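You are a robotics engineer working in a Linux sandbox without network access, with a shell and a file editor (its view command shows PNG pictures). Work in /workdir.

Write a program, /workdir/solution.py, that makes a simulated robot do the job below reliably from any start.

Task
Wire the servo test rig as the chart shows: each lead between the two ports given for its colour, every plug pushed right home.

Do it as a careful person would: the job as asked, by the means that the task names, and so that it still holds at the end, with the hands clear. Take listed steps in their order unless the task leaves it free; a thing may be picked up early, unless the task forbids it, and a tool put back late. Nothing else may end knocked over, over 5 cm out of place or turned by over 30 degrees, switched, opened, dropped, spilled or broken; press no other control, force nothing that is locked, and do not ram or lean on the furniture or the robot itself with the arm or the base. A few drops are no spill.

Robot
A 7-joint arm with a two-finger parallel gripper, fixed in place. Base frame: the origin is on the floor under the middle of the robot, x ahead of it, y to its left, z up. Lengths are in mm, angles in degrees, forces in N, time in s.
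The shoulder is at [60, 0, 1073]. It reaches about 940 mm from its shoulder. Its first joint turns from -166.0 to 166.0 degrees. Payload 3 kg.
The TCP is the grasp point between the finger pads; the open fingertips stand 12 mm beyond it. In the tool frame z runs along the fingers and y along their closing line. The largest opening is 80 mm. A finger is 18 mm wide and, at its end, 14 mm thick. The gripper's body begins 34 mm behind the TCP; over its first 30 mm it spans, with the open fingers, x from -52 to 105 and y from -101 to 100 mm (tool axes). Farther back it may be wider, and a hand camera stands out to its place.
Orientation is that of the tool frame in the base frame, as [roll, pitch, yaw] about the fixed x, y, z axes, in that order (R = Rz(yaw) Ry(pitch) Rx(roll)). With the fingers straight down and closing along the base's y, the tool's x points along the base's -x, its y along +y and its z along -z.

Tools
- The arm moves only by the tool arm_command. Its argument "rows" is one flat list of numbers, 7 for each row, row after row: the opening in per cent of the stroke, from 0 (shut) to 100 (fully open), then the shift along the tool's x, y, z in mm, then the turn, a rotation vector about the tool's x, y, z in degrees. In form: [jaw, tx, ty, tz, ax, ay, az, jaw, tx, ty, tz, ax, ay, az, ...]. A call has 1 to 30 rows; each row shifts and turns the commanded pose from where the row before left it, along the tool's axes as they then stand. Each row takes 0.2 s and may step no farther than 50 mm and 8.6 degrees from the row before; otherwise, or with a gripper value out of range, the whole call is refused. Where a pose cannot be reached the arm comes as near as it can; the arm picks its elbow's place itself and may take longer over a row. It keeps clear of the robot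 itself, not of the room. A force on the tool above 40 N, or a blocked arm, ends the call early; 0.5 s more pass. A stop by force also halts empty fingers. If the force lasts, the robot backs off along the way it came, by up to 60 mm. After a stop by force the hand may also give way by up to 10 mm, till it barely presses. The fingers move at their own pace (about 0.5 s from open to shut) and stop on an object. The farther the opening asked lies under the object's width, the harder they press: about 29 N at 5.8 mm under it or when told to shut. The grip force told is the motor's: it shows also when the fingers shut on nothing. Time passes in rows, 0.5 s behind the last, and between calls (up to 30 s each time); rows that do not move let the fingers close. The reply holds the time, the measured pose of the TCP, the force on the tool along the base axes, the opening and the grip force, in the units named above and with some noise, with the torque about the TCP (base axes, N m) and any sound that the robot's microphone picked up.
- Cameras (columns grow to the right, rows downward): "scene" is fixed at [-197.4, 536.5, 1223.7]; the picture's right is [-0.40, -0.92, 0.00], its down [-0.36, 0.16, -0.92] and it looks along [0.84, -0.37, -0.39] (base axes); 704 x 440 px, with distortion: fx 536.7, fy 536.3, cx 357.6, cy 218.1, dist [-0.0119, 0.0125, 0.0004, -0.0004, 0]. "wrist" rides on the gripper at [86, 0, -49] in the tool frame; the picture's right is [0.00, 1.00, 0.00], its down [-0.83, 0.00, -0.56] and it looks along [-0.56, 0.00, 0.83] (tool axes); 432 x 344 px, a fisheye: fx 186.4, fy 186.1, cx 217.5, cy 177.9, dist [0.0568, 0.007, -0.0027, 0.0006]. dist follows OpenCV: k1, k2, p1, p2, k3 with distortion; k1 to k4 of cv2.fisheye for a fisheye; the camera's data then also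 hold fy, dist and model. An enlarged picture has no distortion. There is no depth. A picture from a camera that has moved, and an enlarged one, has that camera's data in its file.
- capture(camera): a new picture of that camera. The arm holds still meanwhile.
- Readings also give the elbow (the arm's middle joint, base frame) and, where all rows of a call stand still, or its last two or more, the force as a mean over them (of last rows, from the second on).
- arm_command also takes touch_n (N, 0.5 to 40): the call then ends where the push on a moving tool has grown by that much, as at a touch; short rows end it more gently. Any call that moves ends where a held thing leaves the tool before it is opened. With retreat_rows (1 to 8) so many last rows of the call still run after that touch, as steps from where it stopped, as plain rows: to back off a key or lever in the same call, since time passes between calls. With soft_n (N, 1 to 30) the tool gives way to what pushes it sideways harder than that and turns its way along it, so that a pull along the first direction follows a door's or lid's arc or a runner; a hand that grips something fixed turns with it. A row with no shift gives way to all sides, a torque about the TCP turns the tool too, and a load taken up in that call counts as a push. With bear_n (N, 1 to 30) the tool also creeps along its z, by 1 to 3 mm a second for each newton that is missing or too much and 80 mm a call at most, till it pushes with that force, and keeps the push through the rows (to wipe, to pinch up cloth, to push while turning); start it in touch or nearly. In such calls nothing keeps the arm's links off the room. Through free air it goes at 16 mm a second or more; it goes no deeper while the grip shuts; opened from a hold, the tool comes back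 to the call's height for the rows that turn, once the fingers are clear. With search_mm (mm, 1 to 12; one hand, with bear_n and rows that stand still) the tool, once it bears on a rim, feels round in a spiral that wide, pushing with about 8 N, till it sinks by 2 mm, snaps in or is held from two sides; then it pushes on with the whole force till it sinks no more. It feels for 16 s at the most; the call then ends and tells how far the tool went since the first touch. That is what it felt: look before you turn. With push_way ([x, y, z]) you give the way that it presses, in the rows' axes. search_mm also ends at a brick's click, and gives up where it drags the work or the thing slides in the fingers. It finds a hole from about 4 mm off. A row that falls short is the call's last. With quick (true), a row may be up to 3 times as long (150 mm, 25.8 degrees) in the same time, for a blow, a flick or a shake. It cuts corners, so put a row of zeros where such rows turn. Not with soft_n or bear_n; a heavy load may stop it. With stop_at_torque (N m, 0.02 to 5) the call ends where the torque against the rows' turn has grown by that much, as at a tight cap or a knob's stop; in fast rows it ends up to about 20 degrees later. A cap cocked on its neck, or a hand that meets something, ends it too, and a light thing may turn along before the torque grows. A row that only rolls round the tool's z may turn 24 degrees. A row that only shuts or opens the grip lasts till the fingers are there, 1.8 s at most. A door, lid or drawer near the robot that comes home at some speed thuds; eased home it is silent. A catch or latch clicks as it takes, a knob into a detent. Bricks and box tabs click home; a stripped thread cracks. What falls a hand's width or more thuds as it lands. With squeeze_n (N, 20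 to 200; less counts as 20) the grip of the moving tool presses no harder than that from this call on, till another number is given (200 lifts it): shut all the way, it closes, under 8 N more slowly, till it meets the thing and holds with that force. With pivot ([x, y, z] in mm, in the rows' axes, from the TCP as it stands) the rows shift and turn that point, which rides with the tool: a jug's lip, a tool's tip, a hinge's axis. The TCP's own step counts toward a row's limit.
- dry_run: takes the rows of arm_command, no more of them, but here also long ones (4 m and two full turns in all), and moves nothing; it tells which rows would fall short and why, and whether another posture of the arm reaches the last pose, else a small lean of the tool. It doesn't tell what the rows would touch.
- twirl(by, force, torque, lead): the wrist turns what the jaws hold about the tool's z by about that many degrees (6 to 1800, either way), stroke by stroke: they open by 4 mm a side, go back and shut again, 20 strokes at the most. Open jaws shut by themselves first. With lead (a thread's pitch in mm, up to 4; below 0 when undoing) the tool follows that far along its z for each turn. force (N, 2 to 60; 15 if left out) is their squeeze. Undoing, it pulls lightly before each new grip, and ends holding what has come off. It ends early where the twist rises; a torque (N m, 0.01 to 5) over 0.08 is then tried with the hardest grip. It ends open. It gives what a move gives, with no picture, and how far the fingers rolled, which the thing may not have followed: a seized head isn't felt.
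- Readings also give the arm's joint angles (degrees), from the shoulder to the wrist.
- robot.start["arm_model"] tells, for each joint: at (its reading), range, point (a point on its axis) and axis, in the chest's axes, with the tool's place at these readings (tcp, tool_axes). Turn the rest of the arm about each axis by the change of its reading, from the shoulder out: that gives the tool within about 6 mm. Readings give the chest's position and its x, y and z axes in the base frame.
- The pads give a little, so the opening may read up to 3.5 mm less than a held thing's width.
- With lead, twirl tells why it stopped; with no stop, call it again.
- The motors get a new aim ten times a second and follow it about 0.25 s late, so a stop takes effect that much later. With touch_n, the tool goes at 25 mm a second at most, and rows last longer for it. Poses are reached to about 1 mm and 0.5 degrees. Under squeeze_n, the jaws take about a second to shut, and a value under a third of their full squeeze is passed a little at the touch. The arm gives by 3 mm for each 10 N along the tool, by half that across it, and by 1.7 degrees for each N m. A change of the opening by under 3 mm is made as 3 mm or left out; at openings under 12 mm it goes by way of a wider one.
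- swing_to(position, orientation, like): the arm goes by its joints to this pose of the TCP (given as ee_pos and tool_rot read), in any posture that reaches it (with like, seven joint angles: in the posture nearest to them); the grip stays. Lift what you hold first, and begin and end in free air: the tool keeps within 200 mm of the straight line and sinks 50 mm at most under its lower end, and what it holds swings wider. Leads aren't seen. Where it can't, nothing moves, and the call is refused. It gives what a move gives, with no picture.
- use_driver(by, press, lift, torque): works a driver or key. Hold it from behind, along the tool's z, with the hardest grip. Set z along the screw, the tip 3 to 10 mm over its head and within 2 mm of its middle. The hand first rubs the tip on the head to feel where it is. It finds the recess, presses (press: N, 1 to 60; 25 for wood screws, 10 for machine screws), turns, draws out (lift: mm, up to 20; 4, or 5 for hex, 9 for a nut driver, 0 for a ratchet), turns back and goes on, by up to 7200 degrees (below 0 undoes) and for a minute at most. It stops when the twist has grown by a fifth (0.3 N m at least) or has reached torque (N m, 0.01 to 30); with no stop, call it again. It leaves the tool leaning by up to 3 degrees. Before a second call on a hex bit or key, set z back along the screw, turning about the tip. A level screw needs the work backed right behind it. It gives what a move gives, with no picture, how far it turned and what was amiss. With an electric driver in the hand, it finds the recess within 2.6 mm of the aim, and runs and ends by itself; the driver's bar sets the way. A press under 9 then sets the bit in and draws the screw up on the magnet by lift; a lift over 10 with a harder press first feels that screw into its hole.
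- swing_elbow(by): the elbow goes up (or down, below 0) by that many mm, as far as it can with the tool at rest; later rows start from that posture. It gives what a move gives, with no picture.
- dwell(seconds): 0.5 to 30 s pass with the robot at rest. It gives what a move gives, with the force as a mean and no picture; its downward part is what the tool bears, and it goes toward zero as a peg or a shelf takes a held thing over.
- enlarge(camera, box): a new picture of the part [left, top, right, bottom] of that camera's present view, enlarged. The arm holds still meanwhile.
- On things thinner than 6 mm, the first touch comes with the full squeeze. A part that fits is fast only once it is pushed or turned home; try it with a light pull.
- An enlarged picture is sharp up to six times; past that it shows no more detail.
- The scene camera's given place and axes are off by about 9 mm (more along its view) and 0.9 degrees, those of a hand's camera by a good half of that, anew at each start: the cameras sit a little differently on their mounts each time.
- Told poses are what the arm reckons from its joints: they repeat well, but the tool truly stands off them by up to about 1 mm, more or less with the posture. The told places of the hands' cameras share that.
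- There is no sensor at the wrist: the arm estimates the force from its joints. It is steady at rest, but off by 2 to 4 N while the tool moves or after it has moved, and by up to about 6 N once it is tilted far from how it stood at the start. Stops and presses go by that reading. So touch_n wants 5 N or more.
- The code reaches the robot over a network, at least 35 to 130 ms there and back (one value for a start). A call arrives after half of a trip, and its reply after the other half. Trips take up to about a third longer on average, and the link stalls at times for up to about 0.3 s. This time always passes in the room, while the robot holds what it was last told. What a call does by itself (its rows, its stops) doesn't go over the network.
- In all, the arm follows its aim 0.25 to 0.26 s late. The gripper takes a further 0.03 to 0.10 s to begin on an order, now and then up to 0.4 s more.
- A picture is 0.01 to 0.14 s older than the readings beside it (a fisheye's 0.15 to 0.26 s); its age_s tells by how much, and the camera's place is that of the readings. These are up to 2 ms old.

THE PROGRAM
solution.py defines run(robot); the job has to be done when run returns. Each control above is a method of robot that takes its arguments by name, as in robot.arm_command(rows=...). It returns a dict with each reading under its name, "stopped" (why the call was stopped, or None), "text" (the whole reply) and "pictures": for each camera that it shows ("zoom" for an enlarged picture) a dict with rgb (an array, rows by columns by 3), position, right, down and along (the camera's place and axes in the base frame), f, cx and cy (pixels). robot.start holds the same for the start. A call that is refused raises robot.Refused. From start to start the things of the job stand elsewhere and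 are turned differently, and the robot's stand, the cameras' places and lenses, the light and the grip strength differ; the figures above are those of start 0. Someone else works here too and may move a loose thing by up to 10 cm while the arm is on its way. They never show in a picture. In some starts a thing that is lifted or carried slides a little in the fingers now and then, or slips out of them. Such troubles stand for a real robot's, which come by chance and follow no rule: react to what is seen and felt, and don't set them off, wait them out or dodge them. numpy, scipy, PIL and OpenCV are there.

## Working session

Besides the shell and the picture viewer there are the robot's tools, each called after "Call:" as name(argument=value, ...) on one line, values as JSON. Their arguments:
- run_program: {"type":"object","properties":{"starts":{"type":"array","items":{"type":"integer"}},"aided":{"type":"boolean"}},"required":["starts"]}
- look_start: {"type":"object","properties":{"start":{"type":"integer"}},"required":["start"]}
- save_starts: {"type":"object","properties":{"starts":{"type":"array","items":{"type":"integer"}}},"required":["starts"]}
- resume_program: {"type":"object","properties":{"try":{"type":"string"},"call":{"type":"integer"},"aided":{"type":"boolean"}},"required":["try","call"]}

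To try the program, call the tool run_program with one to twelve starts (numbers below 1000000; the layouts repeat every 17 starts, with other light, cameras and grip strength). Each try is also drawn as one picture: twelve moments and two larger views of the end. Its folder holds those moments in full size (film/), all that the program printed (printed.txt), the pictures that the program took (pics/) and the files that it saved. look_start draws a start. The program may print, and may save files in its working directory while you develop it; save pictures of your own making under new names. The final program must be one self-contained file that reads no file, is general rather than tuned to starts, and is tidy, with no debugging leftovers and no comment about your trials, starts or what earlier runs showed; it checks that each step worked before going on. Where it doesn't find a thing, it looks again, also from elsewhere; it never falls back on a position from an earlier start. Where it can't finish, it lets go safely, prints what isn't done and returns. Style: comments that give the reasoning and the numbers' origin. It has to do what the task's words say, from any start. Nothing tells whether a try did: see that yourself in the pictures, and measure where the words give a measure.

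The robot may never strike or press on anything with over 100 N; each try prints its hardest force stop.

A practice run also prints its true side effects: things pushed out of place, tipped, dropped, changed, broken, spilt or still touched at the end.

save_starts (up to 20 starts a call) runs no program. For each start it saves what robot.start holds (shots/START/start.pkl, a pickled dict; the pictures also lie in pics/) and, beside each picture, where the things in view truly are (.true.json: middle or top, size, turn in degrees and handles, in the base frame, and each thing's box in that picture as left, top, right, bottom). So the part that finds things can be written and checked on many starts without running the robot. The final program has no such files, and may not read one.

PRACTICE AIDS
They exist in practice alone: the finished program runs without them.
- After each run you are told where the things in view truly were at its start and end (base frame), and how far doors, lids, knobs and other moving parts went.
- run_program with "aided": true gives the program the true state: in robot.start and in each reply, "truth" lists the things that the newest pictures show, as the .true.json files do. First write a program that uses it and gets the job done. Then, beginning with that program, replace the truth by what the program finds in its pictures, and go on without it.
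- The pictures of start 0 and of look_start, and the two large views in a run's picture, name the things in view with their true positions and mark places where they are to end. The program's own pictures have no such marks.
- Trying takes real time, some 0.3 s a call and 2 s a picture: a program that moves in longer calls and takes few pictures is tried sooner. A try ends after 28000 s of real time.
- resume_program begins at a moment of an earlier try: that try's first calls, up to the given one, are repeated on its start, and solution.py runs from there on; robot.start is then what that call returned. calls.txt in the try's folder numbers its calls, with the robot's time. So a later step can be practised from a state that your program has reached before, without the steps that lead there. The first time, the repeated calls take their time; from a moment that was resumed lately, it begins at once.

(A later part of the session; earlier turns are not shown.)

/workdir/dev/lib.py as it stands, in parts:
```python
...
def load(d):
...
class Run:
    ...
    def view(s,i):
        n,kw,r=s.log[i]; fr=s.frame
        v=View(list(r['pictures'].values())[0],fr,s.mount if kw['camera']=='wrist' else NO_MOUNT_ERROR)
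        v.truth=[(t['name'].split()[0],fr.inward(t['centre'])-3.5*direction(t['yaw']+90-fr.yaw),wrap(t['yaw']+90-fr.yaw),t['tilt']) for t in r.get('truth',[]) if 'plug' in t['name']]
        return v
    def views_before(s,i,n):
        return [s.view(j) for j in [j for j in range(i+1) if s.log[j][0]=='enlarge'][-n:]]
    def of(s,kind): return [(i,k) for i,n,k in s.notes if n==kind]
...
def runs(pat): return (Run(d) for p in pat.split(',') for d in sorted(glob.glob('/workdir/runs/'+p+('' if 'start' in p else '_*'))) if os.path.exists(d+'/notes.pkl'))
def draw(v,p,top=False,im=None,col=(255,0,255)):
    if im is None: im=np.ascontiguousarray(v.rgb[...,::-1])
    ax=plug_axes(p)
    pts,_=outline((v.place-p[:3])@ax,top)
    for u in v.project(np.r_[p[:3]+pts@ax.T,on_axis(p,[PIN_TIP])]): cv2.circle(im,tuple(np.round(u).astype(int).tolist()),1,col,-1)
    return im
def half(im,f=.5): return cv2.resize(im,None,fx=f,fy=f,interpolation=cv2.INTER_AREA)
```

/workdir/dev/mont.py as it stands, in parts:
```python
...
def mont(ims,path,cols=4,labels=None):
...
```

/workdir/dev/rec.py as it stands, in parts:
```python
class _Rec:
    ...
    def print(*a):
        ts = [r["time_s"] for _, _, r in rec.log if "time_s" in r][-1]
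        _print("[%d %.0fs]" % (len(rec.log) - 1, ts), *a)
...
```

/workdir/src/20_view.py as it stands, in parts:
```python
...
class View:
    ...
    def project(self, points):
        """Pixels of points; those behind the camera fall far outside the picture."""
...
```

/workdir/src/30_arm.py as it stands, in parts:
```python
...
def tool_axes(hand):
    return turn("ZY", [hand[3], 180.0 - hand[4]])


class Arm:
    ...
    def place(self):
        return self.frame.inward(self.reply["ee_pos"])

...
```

```bash
cd /workdir && cat > dev/brief.py <<'E'
import sys,re,glob
# one line per attempt
for p in sys.argv[1].split(','):
  for d in sorted(glob.glob('/workdir/runs/'+p+('' if 'start' in p else '_*'))):
    print('##',d.split('/')[-1]); line=''
    for l in open(d+'/printed.txt'):
        m=re.match(r'\[(\d+) (\d+)s\] (\S+) ?(.*)',l)
        if not m:
            if not l.startswith('...'): line+='\n'+l.rstrip()[:200]
            continue
        i,t,k,rest=m.groups(); rest=re.sub(r'\s+',' ',rest).replace('[ ','[').replace(' ]',']')
        rest=re.sub(r'stopped in row \d+: the force on the tool changed.*','TOUCH',rest); rest=re.sub(r'stopped in row \d+: it sank.*','',rest)
        rest=re.sub(r'stopped in row \d+: the force on the tool passed its limit at (\d+).*',r'LIMIT\1',rest).replace(' None','')
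        if k=='=====': print(line); line=i+' '+rest
        elif k in('match','cal','chart','survey','close','aligned','ring'): pass
        elif k=='grasp': line+=' |%s '%i+rest.replace(' [0. 0. 0.]','').replace(' True','').replace('floor ','f').replace('gap ','g').replace('cost ','c')
        elif k=='down': line+=(' |down '+rest if 'TOUCH' in rest or 'LIMIT' in rest else '')
        elif k=='shut': line+=' |'+rest.split()[0]
        elif k=='lifted': line+=('' if rest.startswith('True 11') else ' |lift '+rest)
        elif k=='entered': line+=' |e'+rest.split()[0]
        elif k=='search': line+=' |s'+re.search(r'\[.*?\]',rest).group()+('' if 'snap' in rest else ' NOSNAP')
        elif k=='seated?': line+=' |out %s %s'%(re.search(r'\[(\S+)',rest).group(1),rest.split()[-1])
        else: line+=' |'+k+' '+rest
    print(line)
E
cat > dev/ssur.py <<'E'
import sys; sys.path.insert(0,'/workdir/dev')
from lib import *
r=Run(sys.argv[1]); a,b=(int(x) for x in sys.argv[2:4]) if len(sys.argv)>2 else (0,9999)
ims=[];lab=[]
for i,(n,kw,_) in enumerate(r.log):
    if n=='enlarge' and a<=i<=b and i>15:
        v=r.view(i)
        if v.place[2]>280: ims.append(half(v.rgb[::-1,::-1,::-1],.6)); lab.append(i)
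mont(ims,'/workdir/v/a.png',5,lab)
E
cat > dev/sins.py <<'E'
import sys; sys.path.insert(0,'/workdir/dev')
from lib import *
ims=[];lab=[]
for arg in sys.argv[1:]:
  d,ids=arg.split(':'); r=Run(d)
  for want in map(int,ids.split(',')):
    i,k=min(r.of('inspect'),key=lambda x:abs(x[0]-want))
    cb=dict(k['cables'],own=k['own']); print(d,i,k['colour'],k['plug'],[(c,p) for c,p in k['others']],{c:len(p) for c,p in cb.items() if len(p)})
    for v in r.views_before(i,3):
        im=draw(v,k['plug'])
        for c,p in k['others']: draw(v,p,im=im,col=(255,255,0))
        P=np.concatenate(list(cb.values()))
        for u,z in zip(v.project(P),P[:,2]):
            cv2.circle(im,tuple(np.round(u).astype(int).tolist()),1,(255,255,0) if z<5.5 else (0,255,0) if z<10 else (0,128,255) if z<25 else (255,0,128),-1)
        g=k['grasp']
        if g:
            for s in(1,-1):
                q=np.array([[-9,s*g['gap']/2,12],[9,s*g['gap']/2,12],[9,s*(g['gap']/2+14),12],[-9,s*(g['gap']/2+14),12]])@tool_axes(g['hand']).T+g['hand'][:3]
                cv2.polylines(im,[np.round(v.project(q)).astype(np.int32)],True,(255,0,0),1)
            cv2.line(im,*[tuple(u) for u in np.round(v.project([g['contact'],g['contact']+g['sweep']])).astype(int).tolist()],(255,0,0),2)
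        ims.append(np.ascontiguousarray(im[::-1,::-1])); lab.append('%s %d'%(r.name,i))
mont(ims,'/workdir/v/a.png',3,lab)
E
python3 dev/brief.py 007_start0,007_start3; python3 dev/ssur.py 007_start0
```

```text
## 007_start0
 |order ('white', 'green', 'red', 'black', 'blue', 'yellow')
23 white 3 |29 -1 0 [-68.3 -140.3 14. 1. 0.] f2.0 g21 c0.2 |11.3 |held [-0.3 1. -5.8 0. -22. 0.] 0.62 |e4.1 |s[4.4 4.9 2.2] NOSNAP
51 white 3 |57 -4 0 [-99.4 109.8 14. 28.5 0.] f2.0 g21 c0.0 |11.3 |held [-0.5 1.4 -1.9 0. -0.9 0.] 0.64 |e0.8 |s[18.5 0.2 -2.7] |out -13.2 0.56
78 white 4 |84 2 0 [-99.6 -150.9 14.7 -45.8 5.] f2.0 g19 c0.4 |11.3 |held [2. 1.5 -5.6 0. -18.7 0.] 0.54 |e3.5 |s[3.9 4.2 3.4] NOSNAP
103 white 4 |109 16 0 [-76. 26.7 15.4 -14.6 10.] f2.0 g20 c17.5 False |down [0.6 0.2 4.9] [1.7 1.4 3.4] TOUCH
119 green 9 |125 -7 0 [-55. 253.2 15.4 8.8 10.] f2.0 g19 c0.3 |11.3 |held [-0. 1.4 0.7 0. 1.5 0.] 0.71 |e9.0 |s[16.3 0.5 0.6] |out -1.8 0.78
143 green 8 |149 2 25 [-155.1 181.5 17.9 116.4 -7.] f4.9 g29 c3.6 [19.7 9.8 0.] |11.3 |held [-0.3 0.9 -0.5 0. -3.2 0.] 0.73 |e7.0 |s[18.1 -0.3 -0.4] |out -0.3 0.79
170 red 1 |176 -4 0 [-115.9 154.6 14.7 4.1 5.] f2.0 g20 c11.0 |down [-0.1 -0.6 10.3] [-0.4 2.1 2.2] TOUCH
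185 red 1 |191 -4 0 [-115.9 154.4 14.7 4.2 5.] f2.0 g20 c11.0 |down [-0.3 0.3 10.2] [0.5 1.6 1.8] TOUCH
198 red 1 |204 -17 -45 [-134.6 174. 17.2 -51.9 5.] f4.5 g42 c12.8 False |11.3
218 red 1 |224 -4 0 [-120.9 225.6 14.7 5.2 5.] f2.0 g19 c0.0 |11.3 |held [1.3 1. 1. 0. 5.1 0.] 0.7 |e2.1 |s[10.5 -0.2 1.5] NOSNAP |out -9.4 0.83
241 black 0 |247 -10 12 [-42.5 -60.4 16.4 -13.9 20.] f2.0 g23 c1.5 |11.3 |held [-0.2 1.3 0.8 0. 0.9 0.] 0.6 |e7.6 |s[18.9 0. 0.4] |out -1.9 0.66
264 black 5 |270 -4 0 [-117.8 -30.5 14. -61.3 0.] f2.0 g20 c0.0 |11.3 |held [0.7 1.3 -1.2 0. -2.8 0.] 0.71 |e8.0 |s[17.5 -0.3 0.4] |out 2.8 0.68
287 blue 7 |293 -4 0 [-161.9 -225.3 14.7 30.5 5.] f2.0 g19 c0.0 |11.3 |held [-0.1 1. -0.2 0. 1.4 0.] 0.72 |e8.9 |s[11.1 -0.1 0.9] NOSNAP |out -7.9 0.84
310 blue 10 |316 -4 0 [-124.1 -262.6 14. -33.7 0.] f2.0 g19 c0.0 |11.3 |held [0.9 1.3 0.1 0. 0.2 0.] 0.77 |e5.8 |s[17.4 0.1 -0.1] |out -0.2 0.84
333 yellow 11 |339 -30 0 [-147.4 29.7 14.7 -14.8 5.] f2.0 g13 c17.6 False |5.0 |lift True 5.0 [1. 1.4 1.]
353 yellow 11 |359 2 0 [-132.5 -23.3 14. -4.1 0.] f2.0 g20 c2.3 [-1.6 -21.9 0.] |11.3 |held [-1.2 1.1 -0.6 0. -4.6 0.] 0.76 |e0.1 |s[18.3 -0.1 -1.9] |out -1.1 0.82
378 yellow 6 |384 -4 0 [-102.8 40.5 15.9 47.1 15.] f2.0 g19 c2.6 [-1.1 32. 0.] |11.3 |carry failed [-106.2 -28.2 86.3] [3.8 4.3 -0.9] 11.3 TOUCH
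398 yellow 6 |404 -4 0 [-115.5 -2.1 14. 63.7 0.] f2.0 g20 c2.2 [9.8 19.7 0.] |down [1.6 1. 10.5] [4.2 2.2 0.2] TOUCH |seated [0, 1, 3, 5, 7, 8, 9, 10, 11]
real 867 s, cpu 77 s, pictures 114
## 007_start3
 |order ('black', 'blue', 'yellow', 'white', 'green', 'red')
23 black 0 |29 -4 0 [-64.2 -23.7 14.7 -8. 5.] f2.0 g19 c0.0 |11.1 |held [-0.3 -0.3 0.3 0. -0.5 0.] 0.64 |e2.1 |s[17.4 -0.4 0.6] |out 3.1 0.7
46 black 5 |52 -4 0 [-102. -7.8 15.4 -58.8 10.] f2.0 g19 c0.1 |11.1 |held [0.2 0.1 0.5 0. 1.2 0.] 0.57 |e1.9 |s[17.3 0.1 0.5] |out 2.7 0.7
69 blue 7 |75 -1 0 [-159.9 -160.6 14. 4.4 0.] f2.0 g19 c0.2 |down [0.4 -0.9 2.] [1.4 0.5 3.1] TOUCH |11.1 |held [0.6 0. -2.7 0. 0.4 0.] 0.75 |e6.8 |s[17.8 0.1 0.2] |out -0.1 0.84
92 blue 10 |98 -4 0 [-130.4 -224.2 14. -37.3 0.] f2.0 g19 c0.0 |11.1 |held [0.4 0.1 0.4 0. 1.3 0.] 0.76 |e6.2 |s[17.9 0.1 0.2] |out -0.2 0.85
115 yellow 11 |121 -4 0 [-54. 47.5 15.4 -9.3 10.] f2.0 g19 c0.2 |11.1 |held [-0.1 -0.2 0.1 0. 1.7 0.] 0.77 |e3.5 |s[16.9 -0.1 0.8] |out -0.3 0.84
138 yellow 6 |144 -4 -45 [-63.1 87.7 15.4 4. 10.] f2.0 g42 c2.5 |11.1 |held [6.5 0. 0.2 0. 1.2 0.] 0.73 |e1.0 |s[16.6 0.2 1.3] |out -0.7 0.83
161 white 3 |167 -4 25 [-35.4 -140.9 18.9 -5.8 20.] f4.5 g29 c3.3 |18.1 |lift False 11.1 [-6.7 0.1 1.1]
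176 white 3 |182 -10 25 [-40.2 -138.5 16.4 -3.4 20.] f2.0 g29 c2.7 |11.1 |held [12.2 0.1 1.9 0. -4.7 0.] 0.39 |e9.7 |s[28.5 -0.2 -0.7] |out -1.7 0.5
205 white 4
217 white 4
229 green 9 |235 -4 0 [-89.8 232.8 14. 27. 0.] f2.0 g19 c2.0 [10. -19.6 0.] |11.1 |held [1. 0. -0.3 0. 0.2 0.] 0.72 |e6.5 |s[18.1 0. 0.1] |out -0.3 0.8
258 green 8 |264 -7 -25 [-92.5 198.6 16.4 58.8 20.] f2.0 g29 c4.0 |11.1 |held [2. -0.1 -2.8 0. -0.3 0.] 0.58 |e8.3 |s[20.2 -0.5 0.6] |out 0.2 0.75
287 red 1 |293 -42 -25 [-77.7 19.2 23.9 33.4 5.] f11.1 g22 c19.7 False |3.0 |lift True 3.0 [0.6 5. -2.2]
307 red 1 |313 -4 -25 [-89.4 42.8 19.5 27.1 0.] f7.5 g32 c3.5 [-10. 19.6 0.] |down [0.6 -0.5 5.] [-1.4 3.3 2.7] TOUCH
322 red 1 |328 -1 -12 [-65.5 33.3 18.2 25.2 0.] f6.2 g26 c4.6 [-30.1 10.8 0.] |down [0.2 0.3 6.7] [-0.5 1.2 1.8] TOUCH
341 red 1 |347 -17 -25 [-55.7 20.5 23.8 -3.5 20.] f9.4 g29 c14.2 [-21.2 24. 0.] False |2.6 |lift True 2.2 [-0.2 3.8 -0.1] |seated [0, 3, 5, 6, 7, 8, 9, 10, 11]
real 834 s, cpu 72 s, pictures 111
```

View /workdir/v/a.png

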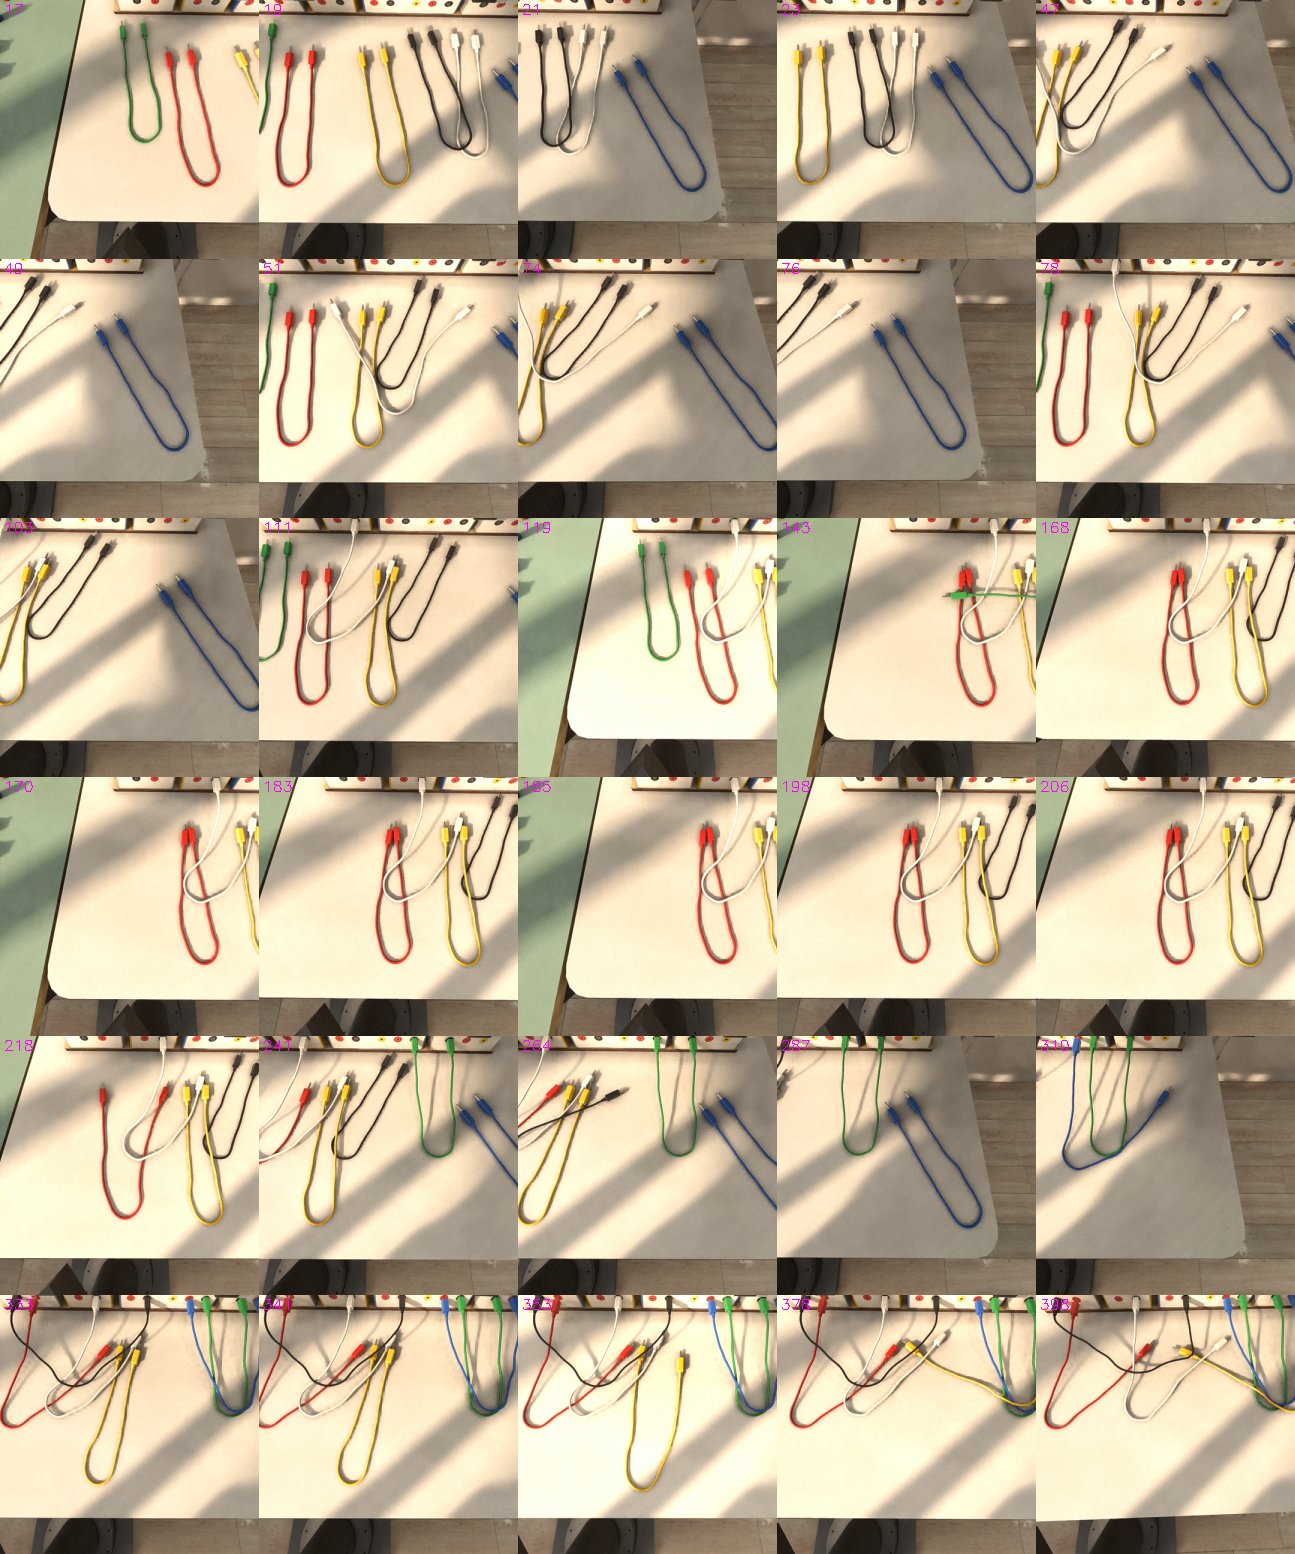

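```bash
cd /workdir && python3 dev/brief.py 007_start16,007_start2,007_start5,007_start10 | cut -c1-230; sed -i 's/::-1\],.6))/::-1],.5))/; s/png.,5,lab/png'"'"',6,lab/' dev/ssur.py; python3 dev/ssur.py 007_start3
```

```text
## 007_start16
 |order ('black', 'white', 'blue', 'yellow', 'green', 'red')
23 black 0 |29 -4 0 [-84.3 26.3 14.7 -4.4 5.] f2.0 g19 c0.0 |11.2 |held [1.5 1.1 -1.2 0. -0.6 0.] 0.51 |e8.0 |s[18.8 0.2 -0.1] |out 3.4 0.68
46 black 5 |52 -4 0 [-94.4 -13.7 14.7 -45.6 5.] f2.0 g19 c0.0 |11.2 |held [0.7 1.2 0.5 0. -0.4 0.] 0.58 |e6.7 |s[17.1 0.5 0.5] |out 2.7 0.68
69 white 3 |75 -4 0 [-68.3 -81.5 16.4 -18.8 20.] f2.0 g22 c0.5 |11.2 |held [1.6 2.7 0.7 0. 0.9 0.] 0.38 |e2.3 |s[18.8 2. 1.2] |out -1.5 0.52
92 white 4 |98 -4 0 [-91.6 -113.8 14.7 -45.8 5.] f2.0 g21 c0.1 |11.2 |held [0.9 1.1 0.4 0. 0.5 0.] 0.39 |e8.9 |s[17.2 0.6 -0.1] |out -0.4 0.68
115 blue 7 |121 -4 0 [-179.9 -216.5 14.7 -13.6 5.] f2.0 g19 c0.0 |11.2 |held [1.7 1.1 -0. 0. 0.2 0.] 0.69 |e7.1 |s[18.3 0. 0.1] |out -0.4 0.84
138 blue 10 |144 -4 0 [-181.6 -262.5 14.7 -69.9 5.] f2.0 g19 c0.0 |11.2 |held [2.6 0.9 -0. 0. -0.2 0.] 0.69 |e7.3 |s[18.4 0.1 -0.5] |out -0.3 0.85
161 yellow 11 |167 -1 12 [-53.5 134.8 14.7 -14.7 5.] f2.0 g23 c2.0 |11.2 |held [0.6 1.2 0.9 0. 6.4 0.] 0.77 |e0.8 |s[7.1 -0.5 5.3] NOSNAP |out 6. 0.3
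190 yellow 11 |196 -17 25 [-56.1 -255.8 29.5 1.9 5.] f16.8 g33 c9.5 [0.7 -22. 0.] False |0.0
209 yellow 11 |215 -17 12 [-58.5 -248.9 26.9 -14.6 5.] f14.2 g26 c9.4 [-5.6 -21.3 0.] False
226 yellow 11 |232 -10 25 [-58.3 -241.9 21.2 0.2 0.] f9.2 g31 c4.1 [0.1 -22. 0.] |10.8 |lift True 10.8 [1. 0.3 -0.7] |held [13.3 1.3 -2.8 0. 21.5 0.] 0.44 |e8.7 |s[41.4 0. -0.3] NOSNAP |out 5.7 0.3
251 green 9 |257 -42 0 [-195.2 148.9 14.7 -9.8 5.] f2.0 g13 c7.3 False |3.1 |lift True 2.4 [1.1 1.1 -0.4]
271 green 9 |277 -4 0 [-156.3 199.9 18.2 4.5 0.] f6.2 g19 c0.0 |11.2 |held [0.7 1.2 -0.2 0. -0.3 0.] 0.69 |e9.7 |s[17.9 0.1 0.6] |out -0.3 0.81
294 green 8 |300 2 0 [-186. 145.9 14. 81.2 0.] f2.0 g19 c2.3 [-21.7 3.4 0.] |11.2 |held [-3.9 0.9 -1.3 0. 1. 0.] 0.71 |e7.2 |s[16.5 -0. -0.1] |out -2. 0.82
319 red 1 |325 -4 0 [-147.9 128.4 14. 14.8 0.] f2.0 g19 c0.2 |11.2 |held [0.7 1.1 -1.1 0. 1. 0.] 0.75 |e6.9 |s[17.9 0. 0.1] |out -0.6 0.78
342 red 2 |348 2 0 [-98.3 78.8 15. -29.5 -7.] f2.0 g19 c2.7 [19.2 -10.8 0.] |down [0.7 -0.2 9.8] [-1. -0.8 2.5] TOUCH
358 red 2 |364 -4 0 [-105. 78.7 14. -39.2 0.] f2.0 g19 c2.2 [17. -13.9 0.] |11.2 |held [2.2 0.6 -0.8 0. -0.6 0.] 0.67 |e7.4 |s[19. -0.1 -0.3] |out -0.8 0.69 |seated [0, 1, 2, 3, 4, 5, 7, 8, 9, 10]
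real 828 s, cpu 67 s, pictures 107
## 007_start2
 |order ('green', 'red', 'black', 'blue', 'yellow', 'white')
27 green 9 |33 -4 0 [-74.3 268.6 14.7 23.1 5.] f2.0 g19 c0.0 |11.0 |held [-0.2 1. 0.2 0. -0.2 0.] 0.73 |e8.9 |s[17.9 1.1 -0.2] |out 0. 0.8
51 green 8 |57 2 0 [-171.2 187.3 15.3 87.2 0.] f3.3 g20 c0.5 |11.3 |held [-0.5 0.6 -0.8 0. -0.3 0.] 0.72 |e7.4 |s[17.8 0.2 0.6] |out 0. 0.8
74 red 1 |80 -10 -12 [-160.6 164.1 18.9 -34.2 20.] f4.5 g23 c3.7 |10.7 |lift True 10.7 [1.3 0.6 1.7] |held [1.9 0.8 -1.8 0. -5.5 0.] 0.55 |e-1.2 |s[2.7 -3.8 -1.6] NOSNAP
98 red 1 |104 -4 0 [-92.7 224.8 15.4 -11.2 10.] f2.0 g19 c0.0 |11.0 |held [0. 0.7 0.3 0. 0.5 0.] 0.77 |e6.1 |s[17.9 0.4 -0.1] |out -0.9 0.79
121 red 2 |127 -4 0 [-145.4 104.5 16.5 -46. 0.] f4.5 g19 c2.7 [15.8 15.3 0.] |11.0 |held [1.2 0.9 -0.3 0. 1. 0.] 0.8 |e7.4 |s[13.4 1.3 -0.8] NOSNAP |out -6.6 0.81
146 black 0 |152 -4 0 [-92. -32.7 14.7 -26.7 5.] f2.0 g19 c0.0 |11.0 |held [0. 0.9 0.4 0. -1.2 0.] 0.54 |e8.7 |s[12.4 1.6 1.3] NOSNAP |out -5.9 0.65
169 black 5 |175 -4 0 [-130.2 -2.9 14.7 -67.4 5.] f2.0 g19 c0.0 |11.0 |held [1.2 0.9 -1.1 0. -0.3 0.] 0.61 |e9.1 |s[14.7 0.4 -0.] NOSNAP |out -6.7 0.69
192 blue 7 |198 2 0 [-110.9 -273.6 14.7 -30. 5.] f2.0 g19 c0.4 |11.0 |held [0.4 0.6 -0.4 0. -0.9 0.] 0.78 |e9.1 |s[17.5 0.4 0.1] |out -0. 0.84
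215 blue 10 |221 2 0 [-130.6 -308.8 15.9 -52.1 15.] f2.0 g19 c2.1 |11.0 |held [0. 0.9 -0.6 0. -0.1 0.] 0.79 |e1.1 |s[17.3 0.9 1.] |out -0.4 0.85
238 yellow 11 |244 -7 0 [-88.4 43. 16.4 -30.8 20.] f2.0 g19 c2.6 [21.3 5.4 0.] |11.0 |held [1. 1.2 0.6 0. -0. 0.] 0.69 |e2.0 |s[18.6 0.7 0.5] |out -1.7 0.83
263 yellow 6 |269 -10 -25 [-73.9 66.6 20.5 29. 5.] f7.8 g30 c2.3 |11.3 |held [4. 0.7 2.3 0. 11.3 0.] 0.68 |e3.5 |s[3.9 -0.2 4.4] NOSNAP
287 yellow 6 |293 -4 0 [-97.5 -55.3 14.7 24.4 5.] f2.0 g19 c0.0 |11.0 |held [1.9 0.7 0.7 0. 8.6 0.] 0.7 |e2.9 |s[8.5 0.1 5.6] NOSNAP |out 5.5 0.33
310 white 3 |316 -4 0 [-109. -142.1 14.7 34.6 5.] f2.0 g22 c2.0 [12.5 -18.1 0.] |11.0 |held [-1.3 0.5 -0.3 0. 1.2 0.] 0.56 |e9.1 |s[16.7 0.5 0.1] |out -11.5 0.57
335 white 4 |341 -10 12 [-57.4 -157.7 15.9 -1.6 15.] f2.0 g24 c3.4 [-16. -15.1 0.] |11.3 |held [2.1 0.9 2.2 0. -5.8 0.] 0.48 |e1.5 |s[19.5 0.5 1.1] |out -0. 0.68 |seated [0, 1, 2, 3, 4, 5, 6, 7, 8, 9, 10, 11]
real 797 s, cpu 60 s, pictures 97
## 007_start5
 |order ('yellow', 'red', 'white', 'green', 'black', 'blue')
23 yellow 11 |29 -4 0 [-72.6 65.7 14.7 -13.4 5.] f2.0 g19 c0.0 |11.0 |held [2.3 -0.7 0.9 0. 12. 0.] 0.73 |e-4.1 |s[-3.9 2. -0.3] NOSNAP
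54 yellow 11 |60 -4 0 [-102.1 -256. 14.7 -34.2 5.] f2.0 g19 c0.0 |11.0 |held [1.5 -0.5 0.5 0. 10. 0.] 0.73 |e2.0 |s[3.9 -0.1 4.9] NOSNAP
78 yellow 11 |84 -7 0 [-106. -263.3 14.4 -37.7 0.] f2.4 g19 c0.2 |11.0 |held [2.9 -0.9 0.5 0. 17.2 0.] 0.63 |e-1.5 |s[-1.7 1.4 -0.1] NOSNAP
103 yellow 11 |109 -4 0 [-107.8 -267. 15.5 -27.2 0.] f3.5 g19 c0.1 |11.3 |held [-0.1 -0.1 0.4 0. 2.7 0.] 0.78 |e2.2 |s[11.3 0.1 1.4] NOSNAP |out -7.5 0.86
132 red 1 |138 -4 0 [-189.9 31.6 14.7 -30.9 5.] f2.0 g20 c11.0 |down [-0. 0.2 9.7] [-1.3 -2.1 1.5] TOUCH
152 red 1
166 red 1
180 red 1 |186 16 0 [-173.1 21.4 17.2 -31.5 5.] f4.5 g20 c8.0 False |down [0.3 0.5 7.3] [-2.3 -0.1 2.8] TOUCH
195 white 3 |201 -4 0 [-56.9 -121.5 14.7 5.9 5.] f2.0 g22 c0.0 |11.0 |held [2. 0.2 -1. 0. -1.9 0.] 0.34 |e1.9 |s[19.5 0.6 -1.2] |out -0.4 0.47
218 white 4 |224 -4 25 [-49.5 -160.5 15.9 -15.8 15.] f2.0 g32 c1.5 |11.0 |held [-0. -0.3 -4.8 0. -18.9 0.] 0.48 |e1.3 |s[1.3 -1.8 5.3] NOSNAP
246 white 4 |252 -4 -12 [-50.1 52.5 15.9 13.8 15.] f2.0 g25 c1.0 |11.0 |held [3.2 -0.1 -3.6 0. -10.3 0.] 0.6 |e2.1 |s[2.4 5.6 2.8] NOSNAP
271 white 4 |277 -4 -12 [-58.8 59.8 14.7 19. 5.] f2.0 g26 c0.8 |11.0 |held [8.4 0.6 -0.6 0. 1.6 0.] 0.32 |e8.4 |s[21.7 0.8 -1.7] |out -1. 0.64
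294 green 9 |300 -4 -12 [-45.1 304.1 16.4 13.5 20.] f2.0 g23 c0.9 |11.0 |held [0.4 -0.1 -2.8 0. -13.1 0.] 0.68 |e0.3 |s[0.3 -2.8 5.2] NOSNAP
323 green 9 |329 -4 0 [-103.3 -200.1 14. -27.3 0.] f2.0 g19 c0.0 |11.0 |held [-0.2 -0.4 -0.3 0. 0. 0.] 0.71 |e7.5 |s[17.2 0. 0.] |out -0.3 0.8
346 green 8 |352 -4 0 [-209.9 117.8 14. 86. 0.] f2.0 g19 c0.0 |11.0 |held [0.7 -0.3 -0.4 0. 0.7 0.] 0.71 |e7.8 |s[17. 0.3 0.4] |out -0.6 0.8
369 black 0 |375 -4 0 [-97. -20.8 14. -24.6 0.] f2.0 g19 c0.1 |11.0 |held [-1.8 -0.4 -0.6 0. 0.4 0.] 0.62 |e5.6 |s[11.9 0.5 0.6] NOSNAP |out -7. 0.65
392 black 5 |398 -4 0 [-157.4 -46.5 14.7 -48.2 5.] f2.0 g19 c0.0 |11.0 |held [1. -0.8 0.6 0. -1.3 0.] 0.56 |e6.8 |s[17.8 -0.5 -0.2] |out 2.2 0.66
415 blue 7 |421 -4 0 [-160.2 -262.8 14.7 32. 5.] f2.0 g19 c11.0 |11.0 |held [0.2 -0.2 0.6 0. 0.4 0.] 0.72 |e8.4 |s[17.1 0.1 -0.3] |out -0.7 0.83
438 blue 10 |444 2 0 [-115.1 -304.6 14.7 -47.8 5.] f2.0 g19 c0.4 |11.0 |held [0.2 -0.3 -0.2 0. -0.4 0.] 0.74 |e2.5 |s[17.5 -0.2 0.3] |out -0.8 0.85 |seated [0, 3, 4, 5, 7, 8, 9, 10, 11]
real 944 s, cpu 81 s, pictures 133
## 007_start10
 |order ('yellow', 'white', 'green', 'red', 'black', 'blue')
23 yellow 11 |29 -4 0 [-66.5 114.2 14.7 1. 5.] f2.0 g19 c0.0 |11.2 |held [0.5 1.5 0.2 0. 0.6 0.] 0.76 |e9.0 |s[17.2 -1. -0.2] |out -0.9 0.83
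46 yellow 6 |52 -4 0 [-92.5 75.4 14.7 26.6 5.] f2.0 g19 c0.0 |11.2 |held [-0.2 1.3 -0.8 0. -0.4 0.] 0.77 |e9.3 |s[18. -0.5 -0.5] |out -0.8 0.8
71 white 3 |77 2 0 [-63.5 -130. 14. 2.7 0.] f2.0 g19 c0.4 |11.2 |held [0.1 1.3 1.1 0. 1.4 0.] 0.68 |e1.6 |s[16.9 -0. 1.] |out -0.4 0.45
94 white 4 |100 -4 25 [-52.1 -163.2 15.4 1.5 10.] f2.0 g31 c1.5 |11.2 |held [0.4 2.5 1.7 0. 0.9 0.] 0.39 |e0.4 |s[15. 1.4 -0.1] |out -1.8 0.71
117 green 9 |123 -4 0 [-56.1 252.7 15.4 -20.2 10.] f2.0 g19 c0.1 |11.2 |held [1.1 1.2 0.9 0. 0.9 0.] 0.72 |e1.1 |s[17.5 -0.3 0.8] |out -0.7 0.8
141 green 8 |147 -1 0 [-171.4 175.5 16.4 90.1 -7.] f3.4 g19 c0.2 |11.2 |held [-0.9 1.4 -0. 0. -0.3 0.] 0.73 |e2.3 |s[17.9 -0.2 0.1] |out -0.1 0.79
166 red 1 |172 -4 0 [-153.1 154.7 14.7 8.8 5.] f2.0 g19 c0.0 |11.2 |held [-0.4 1.6 -0. 0. 0.7 0.] 0.75 |e1.9 |s[17. 0.6 -0.2] |out -0.6 0.79
191 red 2 |197 -4 0 [-150. 78.8 14. -8. 0.] f2.0 g19 c2.2 [4.5 31.7 0.] |down [0. -0.1 10.] [-1.1 0.9 0.4] TOUCH
206 red 2 |212 2 0 [-141.7 48.3 14.7 -68.1 5.] f2.0 g19 c0.4 |11.2 |held [1.9 1.2 0. 0. -6.1 0.] 0.7 |e0.6 |s[18.5 0.3 -1.5] |out -1.4 0.76
229 black 0 |235 -4 0 [-125.8 -42.2 14.7 -2.3 5.] f2.0 g19 c0.0 |11.2 |held [1.1 2. 0. 0. 1. 0.] 0.68 |e7.6 |s[18.5 1.1 -0.1] |out 2.6 0.68
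252 black 5 |258 -4 0 [-142.5 -14.9 14.7 -64.6 5.] f2.0 g19 c0.0 |11.2 |held [1. 1.5 0.2 0. 0.3 0.] 0.61 |e8.7 |s[16.6 -0.1 0.4] |out 2.7 0.65
275 blue 7 |281 -1 0 [-110.1 -268.3 14.7 -16.6 5.] f2.0 g19 c1.2 |11.2 |held [-1. 1.6 -0.8 0. 0.2 0.] 0.79 |e8.0 |s[17.1 0.1 0.5] |out -0.5 0.84
298 blue 10 |304 2 0 [-120.1 -312.2 14.7 -48.8 5.] f2.0 g19 c0.8 |11.2 |held [1.3 1.4 0.9 0. 0.3 0.] 0.8 |e6.6 |s[16.8 -0. 0.5] |out -0.6 0.85 |seated [0, 1, 2, 3, 4, 5, 6, 7, 8, 9, 10, 11]
real 644 s, cpu 51 s, pictures 92
```

View /workdir/v/a.png

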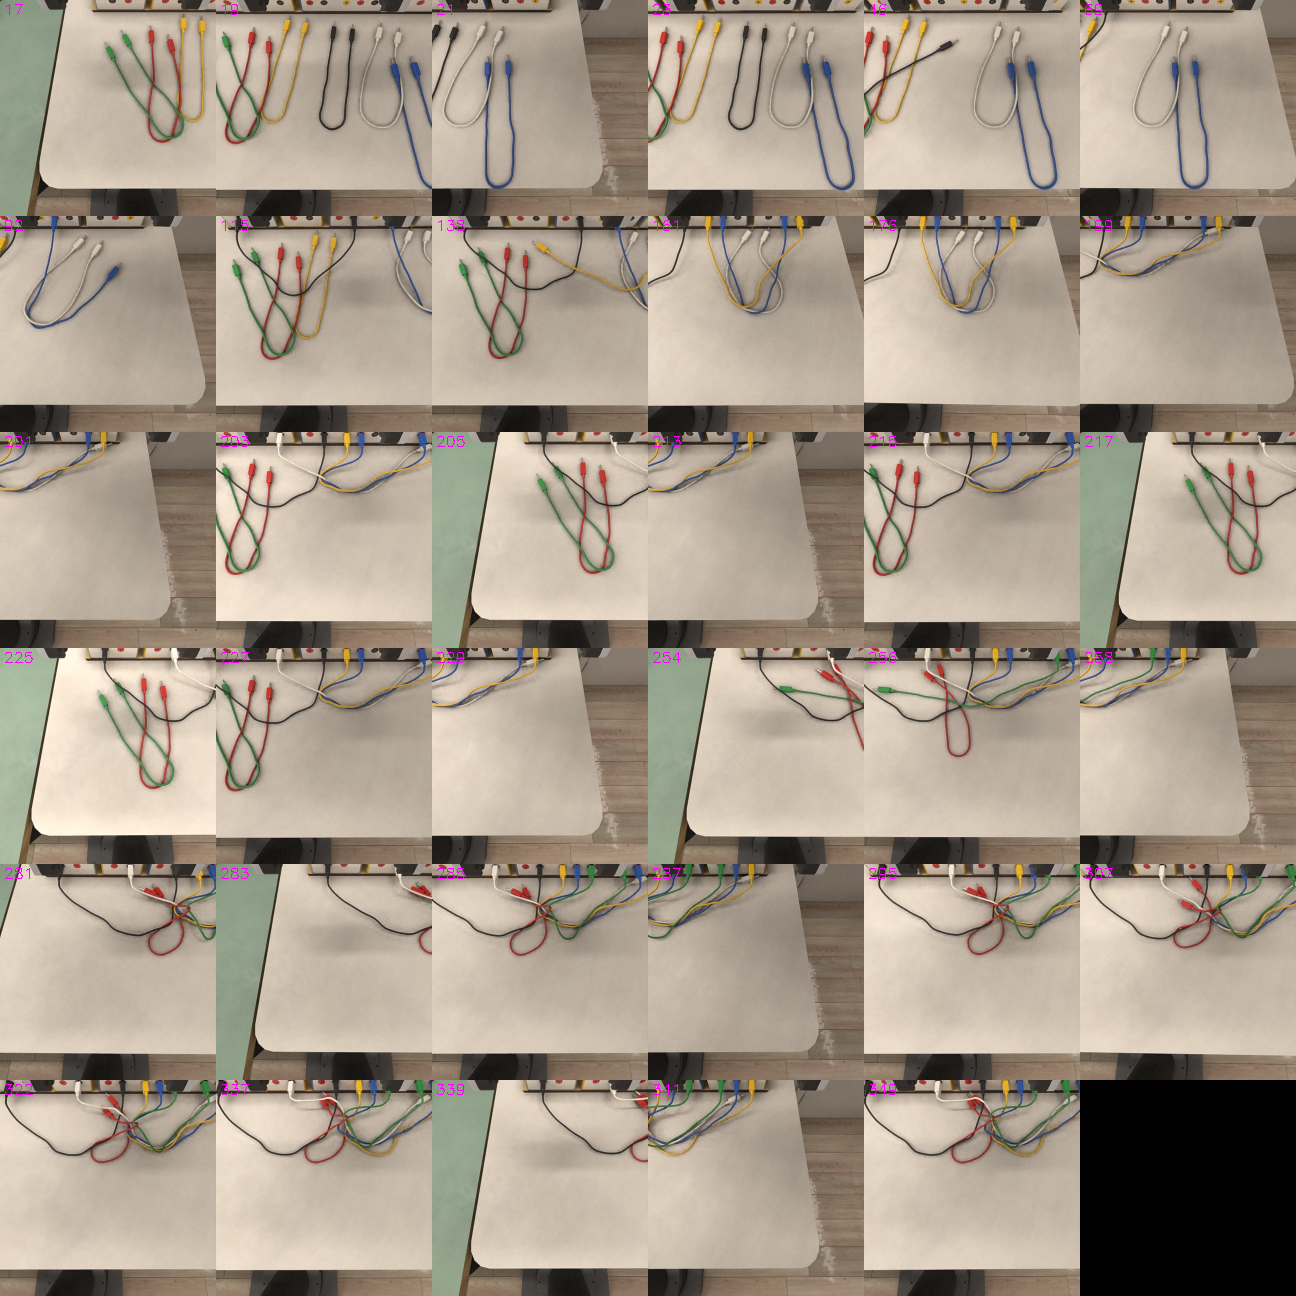

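```bash
cd /workdir && python3 - <<'E'
import json,glob,collections
S=collections.defaultdict(list)
for k in range(17):
    seen={}
    for f in glob.glob(f'shots/{k}/**/*.true.json',recursive=True):
        d=json.load(open(f)); d=d if isinstance(d,list) else d.get('things',d)
        for t in d:
            if 'lead' in t['name']: seen[t['name']]=t['size']
    for n,s in seen.items(): S[n].append(tuple(int(x) for x in sorted(s)[1:]))
for n,s in S.items(): print(n,s)
E
cat > dev/sheld.py <<'E'
import sys; sys.path.insert(0,'/workdir/dev')
from lib import *
ims=[];lab=[]
for r in runs(sys.argv[1]):
    for i,k in r.of('held'):
        v=r.view(i); p=k['plug']; T=[t for t in v.truth if t[0]==k['colour']]
        t=min(T,key=lambda t:np.linalg.norm(t[1]-p[:3])) if T else None
        if abs(p[4]-k['expected'][4])<5 and abs(p[0]-k['expected'][0])<5: continue
        print(r.name,i,k['colour'],'%.2f'%k['score'],'pitch fit %.0f exp %.0f'%(p[4],k['expected'][4]), *(('true',t[3]-90,'fit-true',p[:3]-t[1],'exp-true',k.get('expected',p)[:3]-t[1],t[2].round()) if t else ()))
        ims.append(half(draw(v,p),.6)); lab.append(r.name+' %d'%i)
mont(ims[:20],'/workdir/v/a.png',5,lab)
E
python3 dev/sheld.py 007
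```

```text
007/0 37 white 0.62 pitch fit -22 exp -0 true 1 fit-true [-0.5  1.1 -6.6] exp-true [-0.3  0.1 -0.8] -0.0
007/0 92 white 0.54 pitch fit -19 exp 0 true 1 fit-true [ 0.9  1.9 -4.9] exp-true [-1.1  0.4  0.7] -0.0
007/0 232 red 0.70 pitch fit 5 exp 0 true 0 fit-true [1.2 1.3 0.1] exp-true [-0.1  0.2 -0.9] -0.0
007/10 220 red 0.70 pitch fit -6 exp 0 true 0 fit-true [ 1.1  1.7 -1.1] exp-true [-0.8  0.4 -1.1] -0.0
007/16 175 yellow 0.77 pitch fit 6 exp -0 true 0 fit-true [-0.3  0.4  1.9] exp-true [-0.9 -0.8  1. ] -0.0
007/16 242 yellow 0.44 pitch fit 21 exp -0 true -9 fit-true [1.7 1.7 6.4] exp-true [-11.5   0.3   9.2] -2.0
007/2 88 red 0.55 pitch fit -5 exp 0 true 2 fit-true [-1.8  1.6  0.5] exp-true [-3.7  0.9  2.3] -2.0
007/2 277 yellow 0.68 pitch fit 11 exp -0 true 1 fit-true [1.2 1.3 2.3] exp-true [-2.8  0.6 -0. ] -1.0
007/2 301 yellow 0.70 pitch fit 9 exp 0 true -1 fit-true [1.1 1.  0.9] exp-true [-0.7  0.3  0.2] 0.0
007/2 351 white 0.48 pitch fit -6 exp 0 true 2 fit-true [0.9 1.1 2.4] exp-true [-1.2  0.2  0.2] 0.0
007/3 152 yellow 0.73 pitch fit 1 exp 0 true 2 fit-true [-1.8  0.3  0.8] exp-true [-8.2  0.3  0.6] -1.0
007/3 190 white 0.39 pitch fit -5 exp 0 true 3 fit-true [ 9.2  0.5 -0. ] exp-true [-2.9  0.4 -2. ] 0.0
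007/5 37 yellow 0.73 pitch fit 12 exp 0 true 1 fit-true [ 3.3 -0.3  0.3] exp-true [ 1.1  0.4 -0.6] 0.0
007/5 68 yellow 0.73 pitch fit 10 exp 0 true 0 fit-true [ 1.9 -0.7  0.7] exp-true [ 0.4 -0.2  0.2] 0.0
007/5 92 yellow 0.63 pitch fit 17 exp 0 true -1 fit-true [ 3.5 -0.7  1.6] exp-true [0.6 0.2 1.2] 0.0
007/5 232 white 0.48 pitch fit -19 exp 0 true -1 fit-true [ 2.1 -0.6 -3.5] exp-true [ 2.1 -0.4  1.3] 0.0
007/5 260 white 0.60 pitch fit -10 exp 0 true 3 fit-true [ 3.   0.  -3.3] exp-true [-0.2  0.1  0.3] 0.0
007/5 285 white 0.32 pitch fit 2 exp 0 true 1 fit-true [ 5.9  0.3 -1.4] exp-true [-2.5 -0.3 -0.7] 0.0
007/5 309 green 0.68 pitch fit -13 exp 0 true 0 fit-true [ 1.  -0.6 -2.6] exp-true [ 0.6 -0.5  0.3] 0.0Traceback (most recent call last):
  File "<stdin>", line 8, in <module>
KeyError: 'size'
```

View /workdir/v/a.png

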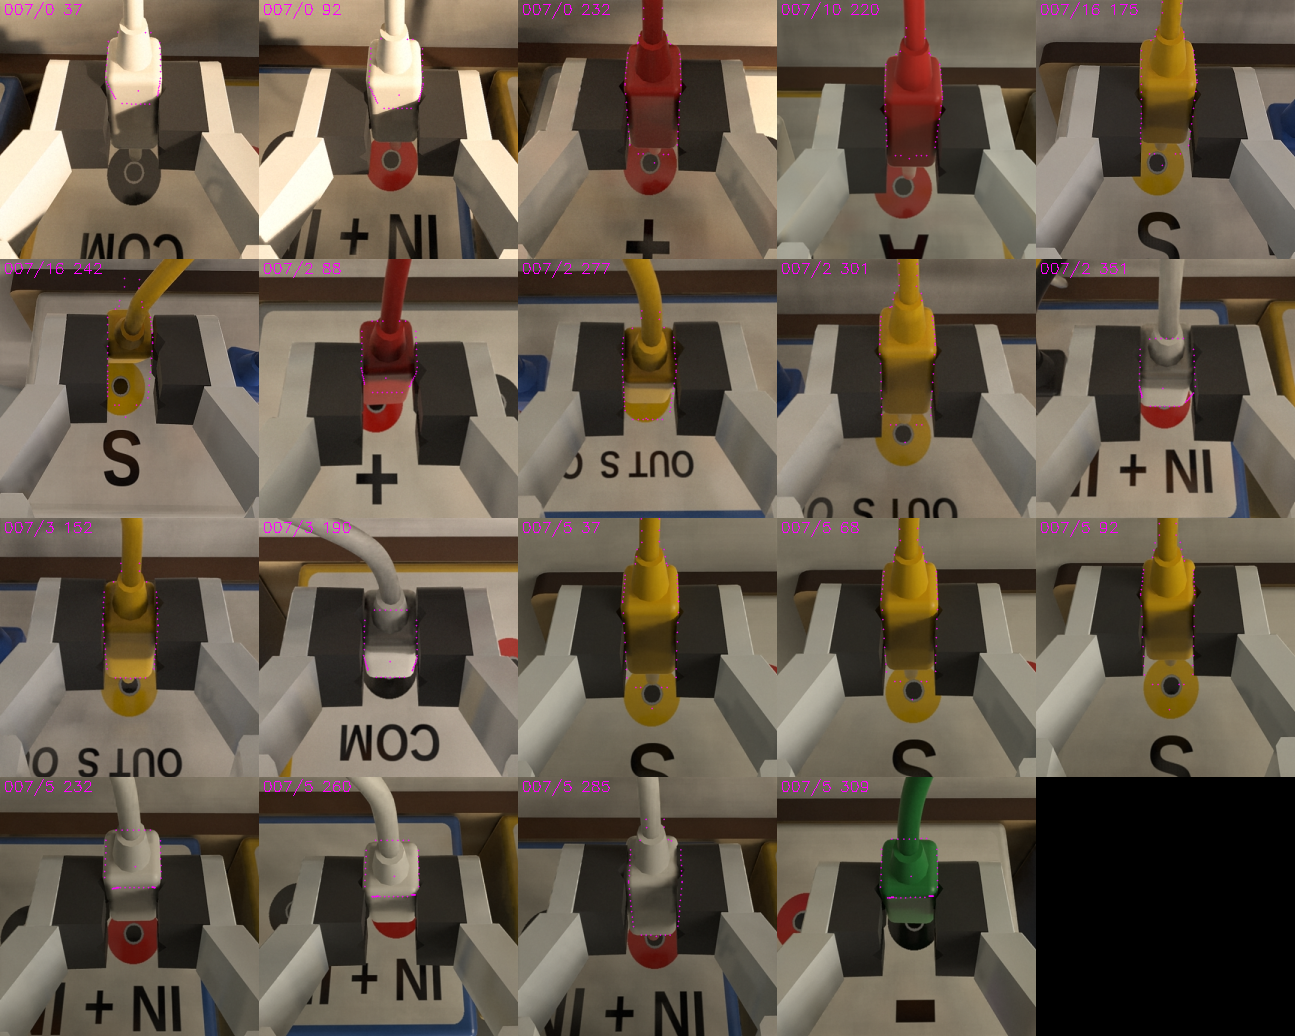

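```bash
cd /workdir && sed -i 's/ims.append(np.ascontiguousarray(im\[::-1,::-1\]))/ims.append(half(np.ascontiguousarray(im[::-1,::-1][40:-40,40:-40]),.75))/; s/png.,3,lab/png'"'"',6,lab/' dev/sins.py; python3 dev/sins.py 007_start5:421,138 007_start10:197 007_start16:348,257 007_start2:316,244 007_start0:176
```

```text
007_start5 421 blue [-156.1 -260.3    6.    32.     0.5   -0.5] [('blue', array([-132.8, -307.8,    6.1,   26.8,   -0.2,   -0.6]))] {'yellow': 82, 'white': 65, 'own': 42}
007_start5 138 red [-185.9   29.2    6.9  -30.9    2.8   -2.9] [('yellow', array([-203.6,   87. ,    9.2,   91.9,   -6.8,   -5.5]))] {'yellow': 136, 'black': 84, 'white': 6, 'own': 79}
007_start10 197 red [-146.    78.2    5.9   -8.    -0.3   -0.9] [] {'black': 1, 'white': 69, 'own': 26}
007_start16 348 red [-100.8   80.2    7.9  -29.5   -1.9   -1.7] [('yellow', array([-100.9,  119.1,   19.6,   75.6,  -11.5,   -5.8]))] {'yellow': 74, 'black': 21, 'white': 100, 'own': 23}
007_start16 257 green [-153.   141.6    6.6   -9.8    1.8    3.3] [('red', array([-145.1,  125. ,    6.3,   11. ,    1.8,   -1.4])), ('yellow', array([-121.5,  113.3,   14.9,   84.8,  -12.4,  -10.5]))] {'red': 35, 'black': 92, 'white': 37, 'own': 14}
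007_start2 316 white [-105.2 -139.4    6.3   34.6   -1.2  -16.2] [('white', array([ -76. , -173.4,    7.2,   35.6,   -1.6,    6.3]))] {'yellow': 63, 'green': 123, 'blue': 151, 'black': 4, 'own': 19}
007_start2 244 yellow [-79.1  37.4   6.  -30.8   0.6  -0.5] [('yellow', array([-54.5,  77.5,   5.7, -29. ,   0.2,  -0.1]))] {'black': 92, 'own': 21}
007_start0 176 red [-111.1  154.9    6.6    4.1    1.6   -4.2] [] {'blue': 1, 'black': 32, 'white': 37, 'own': 82}
```

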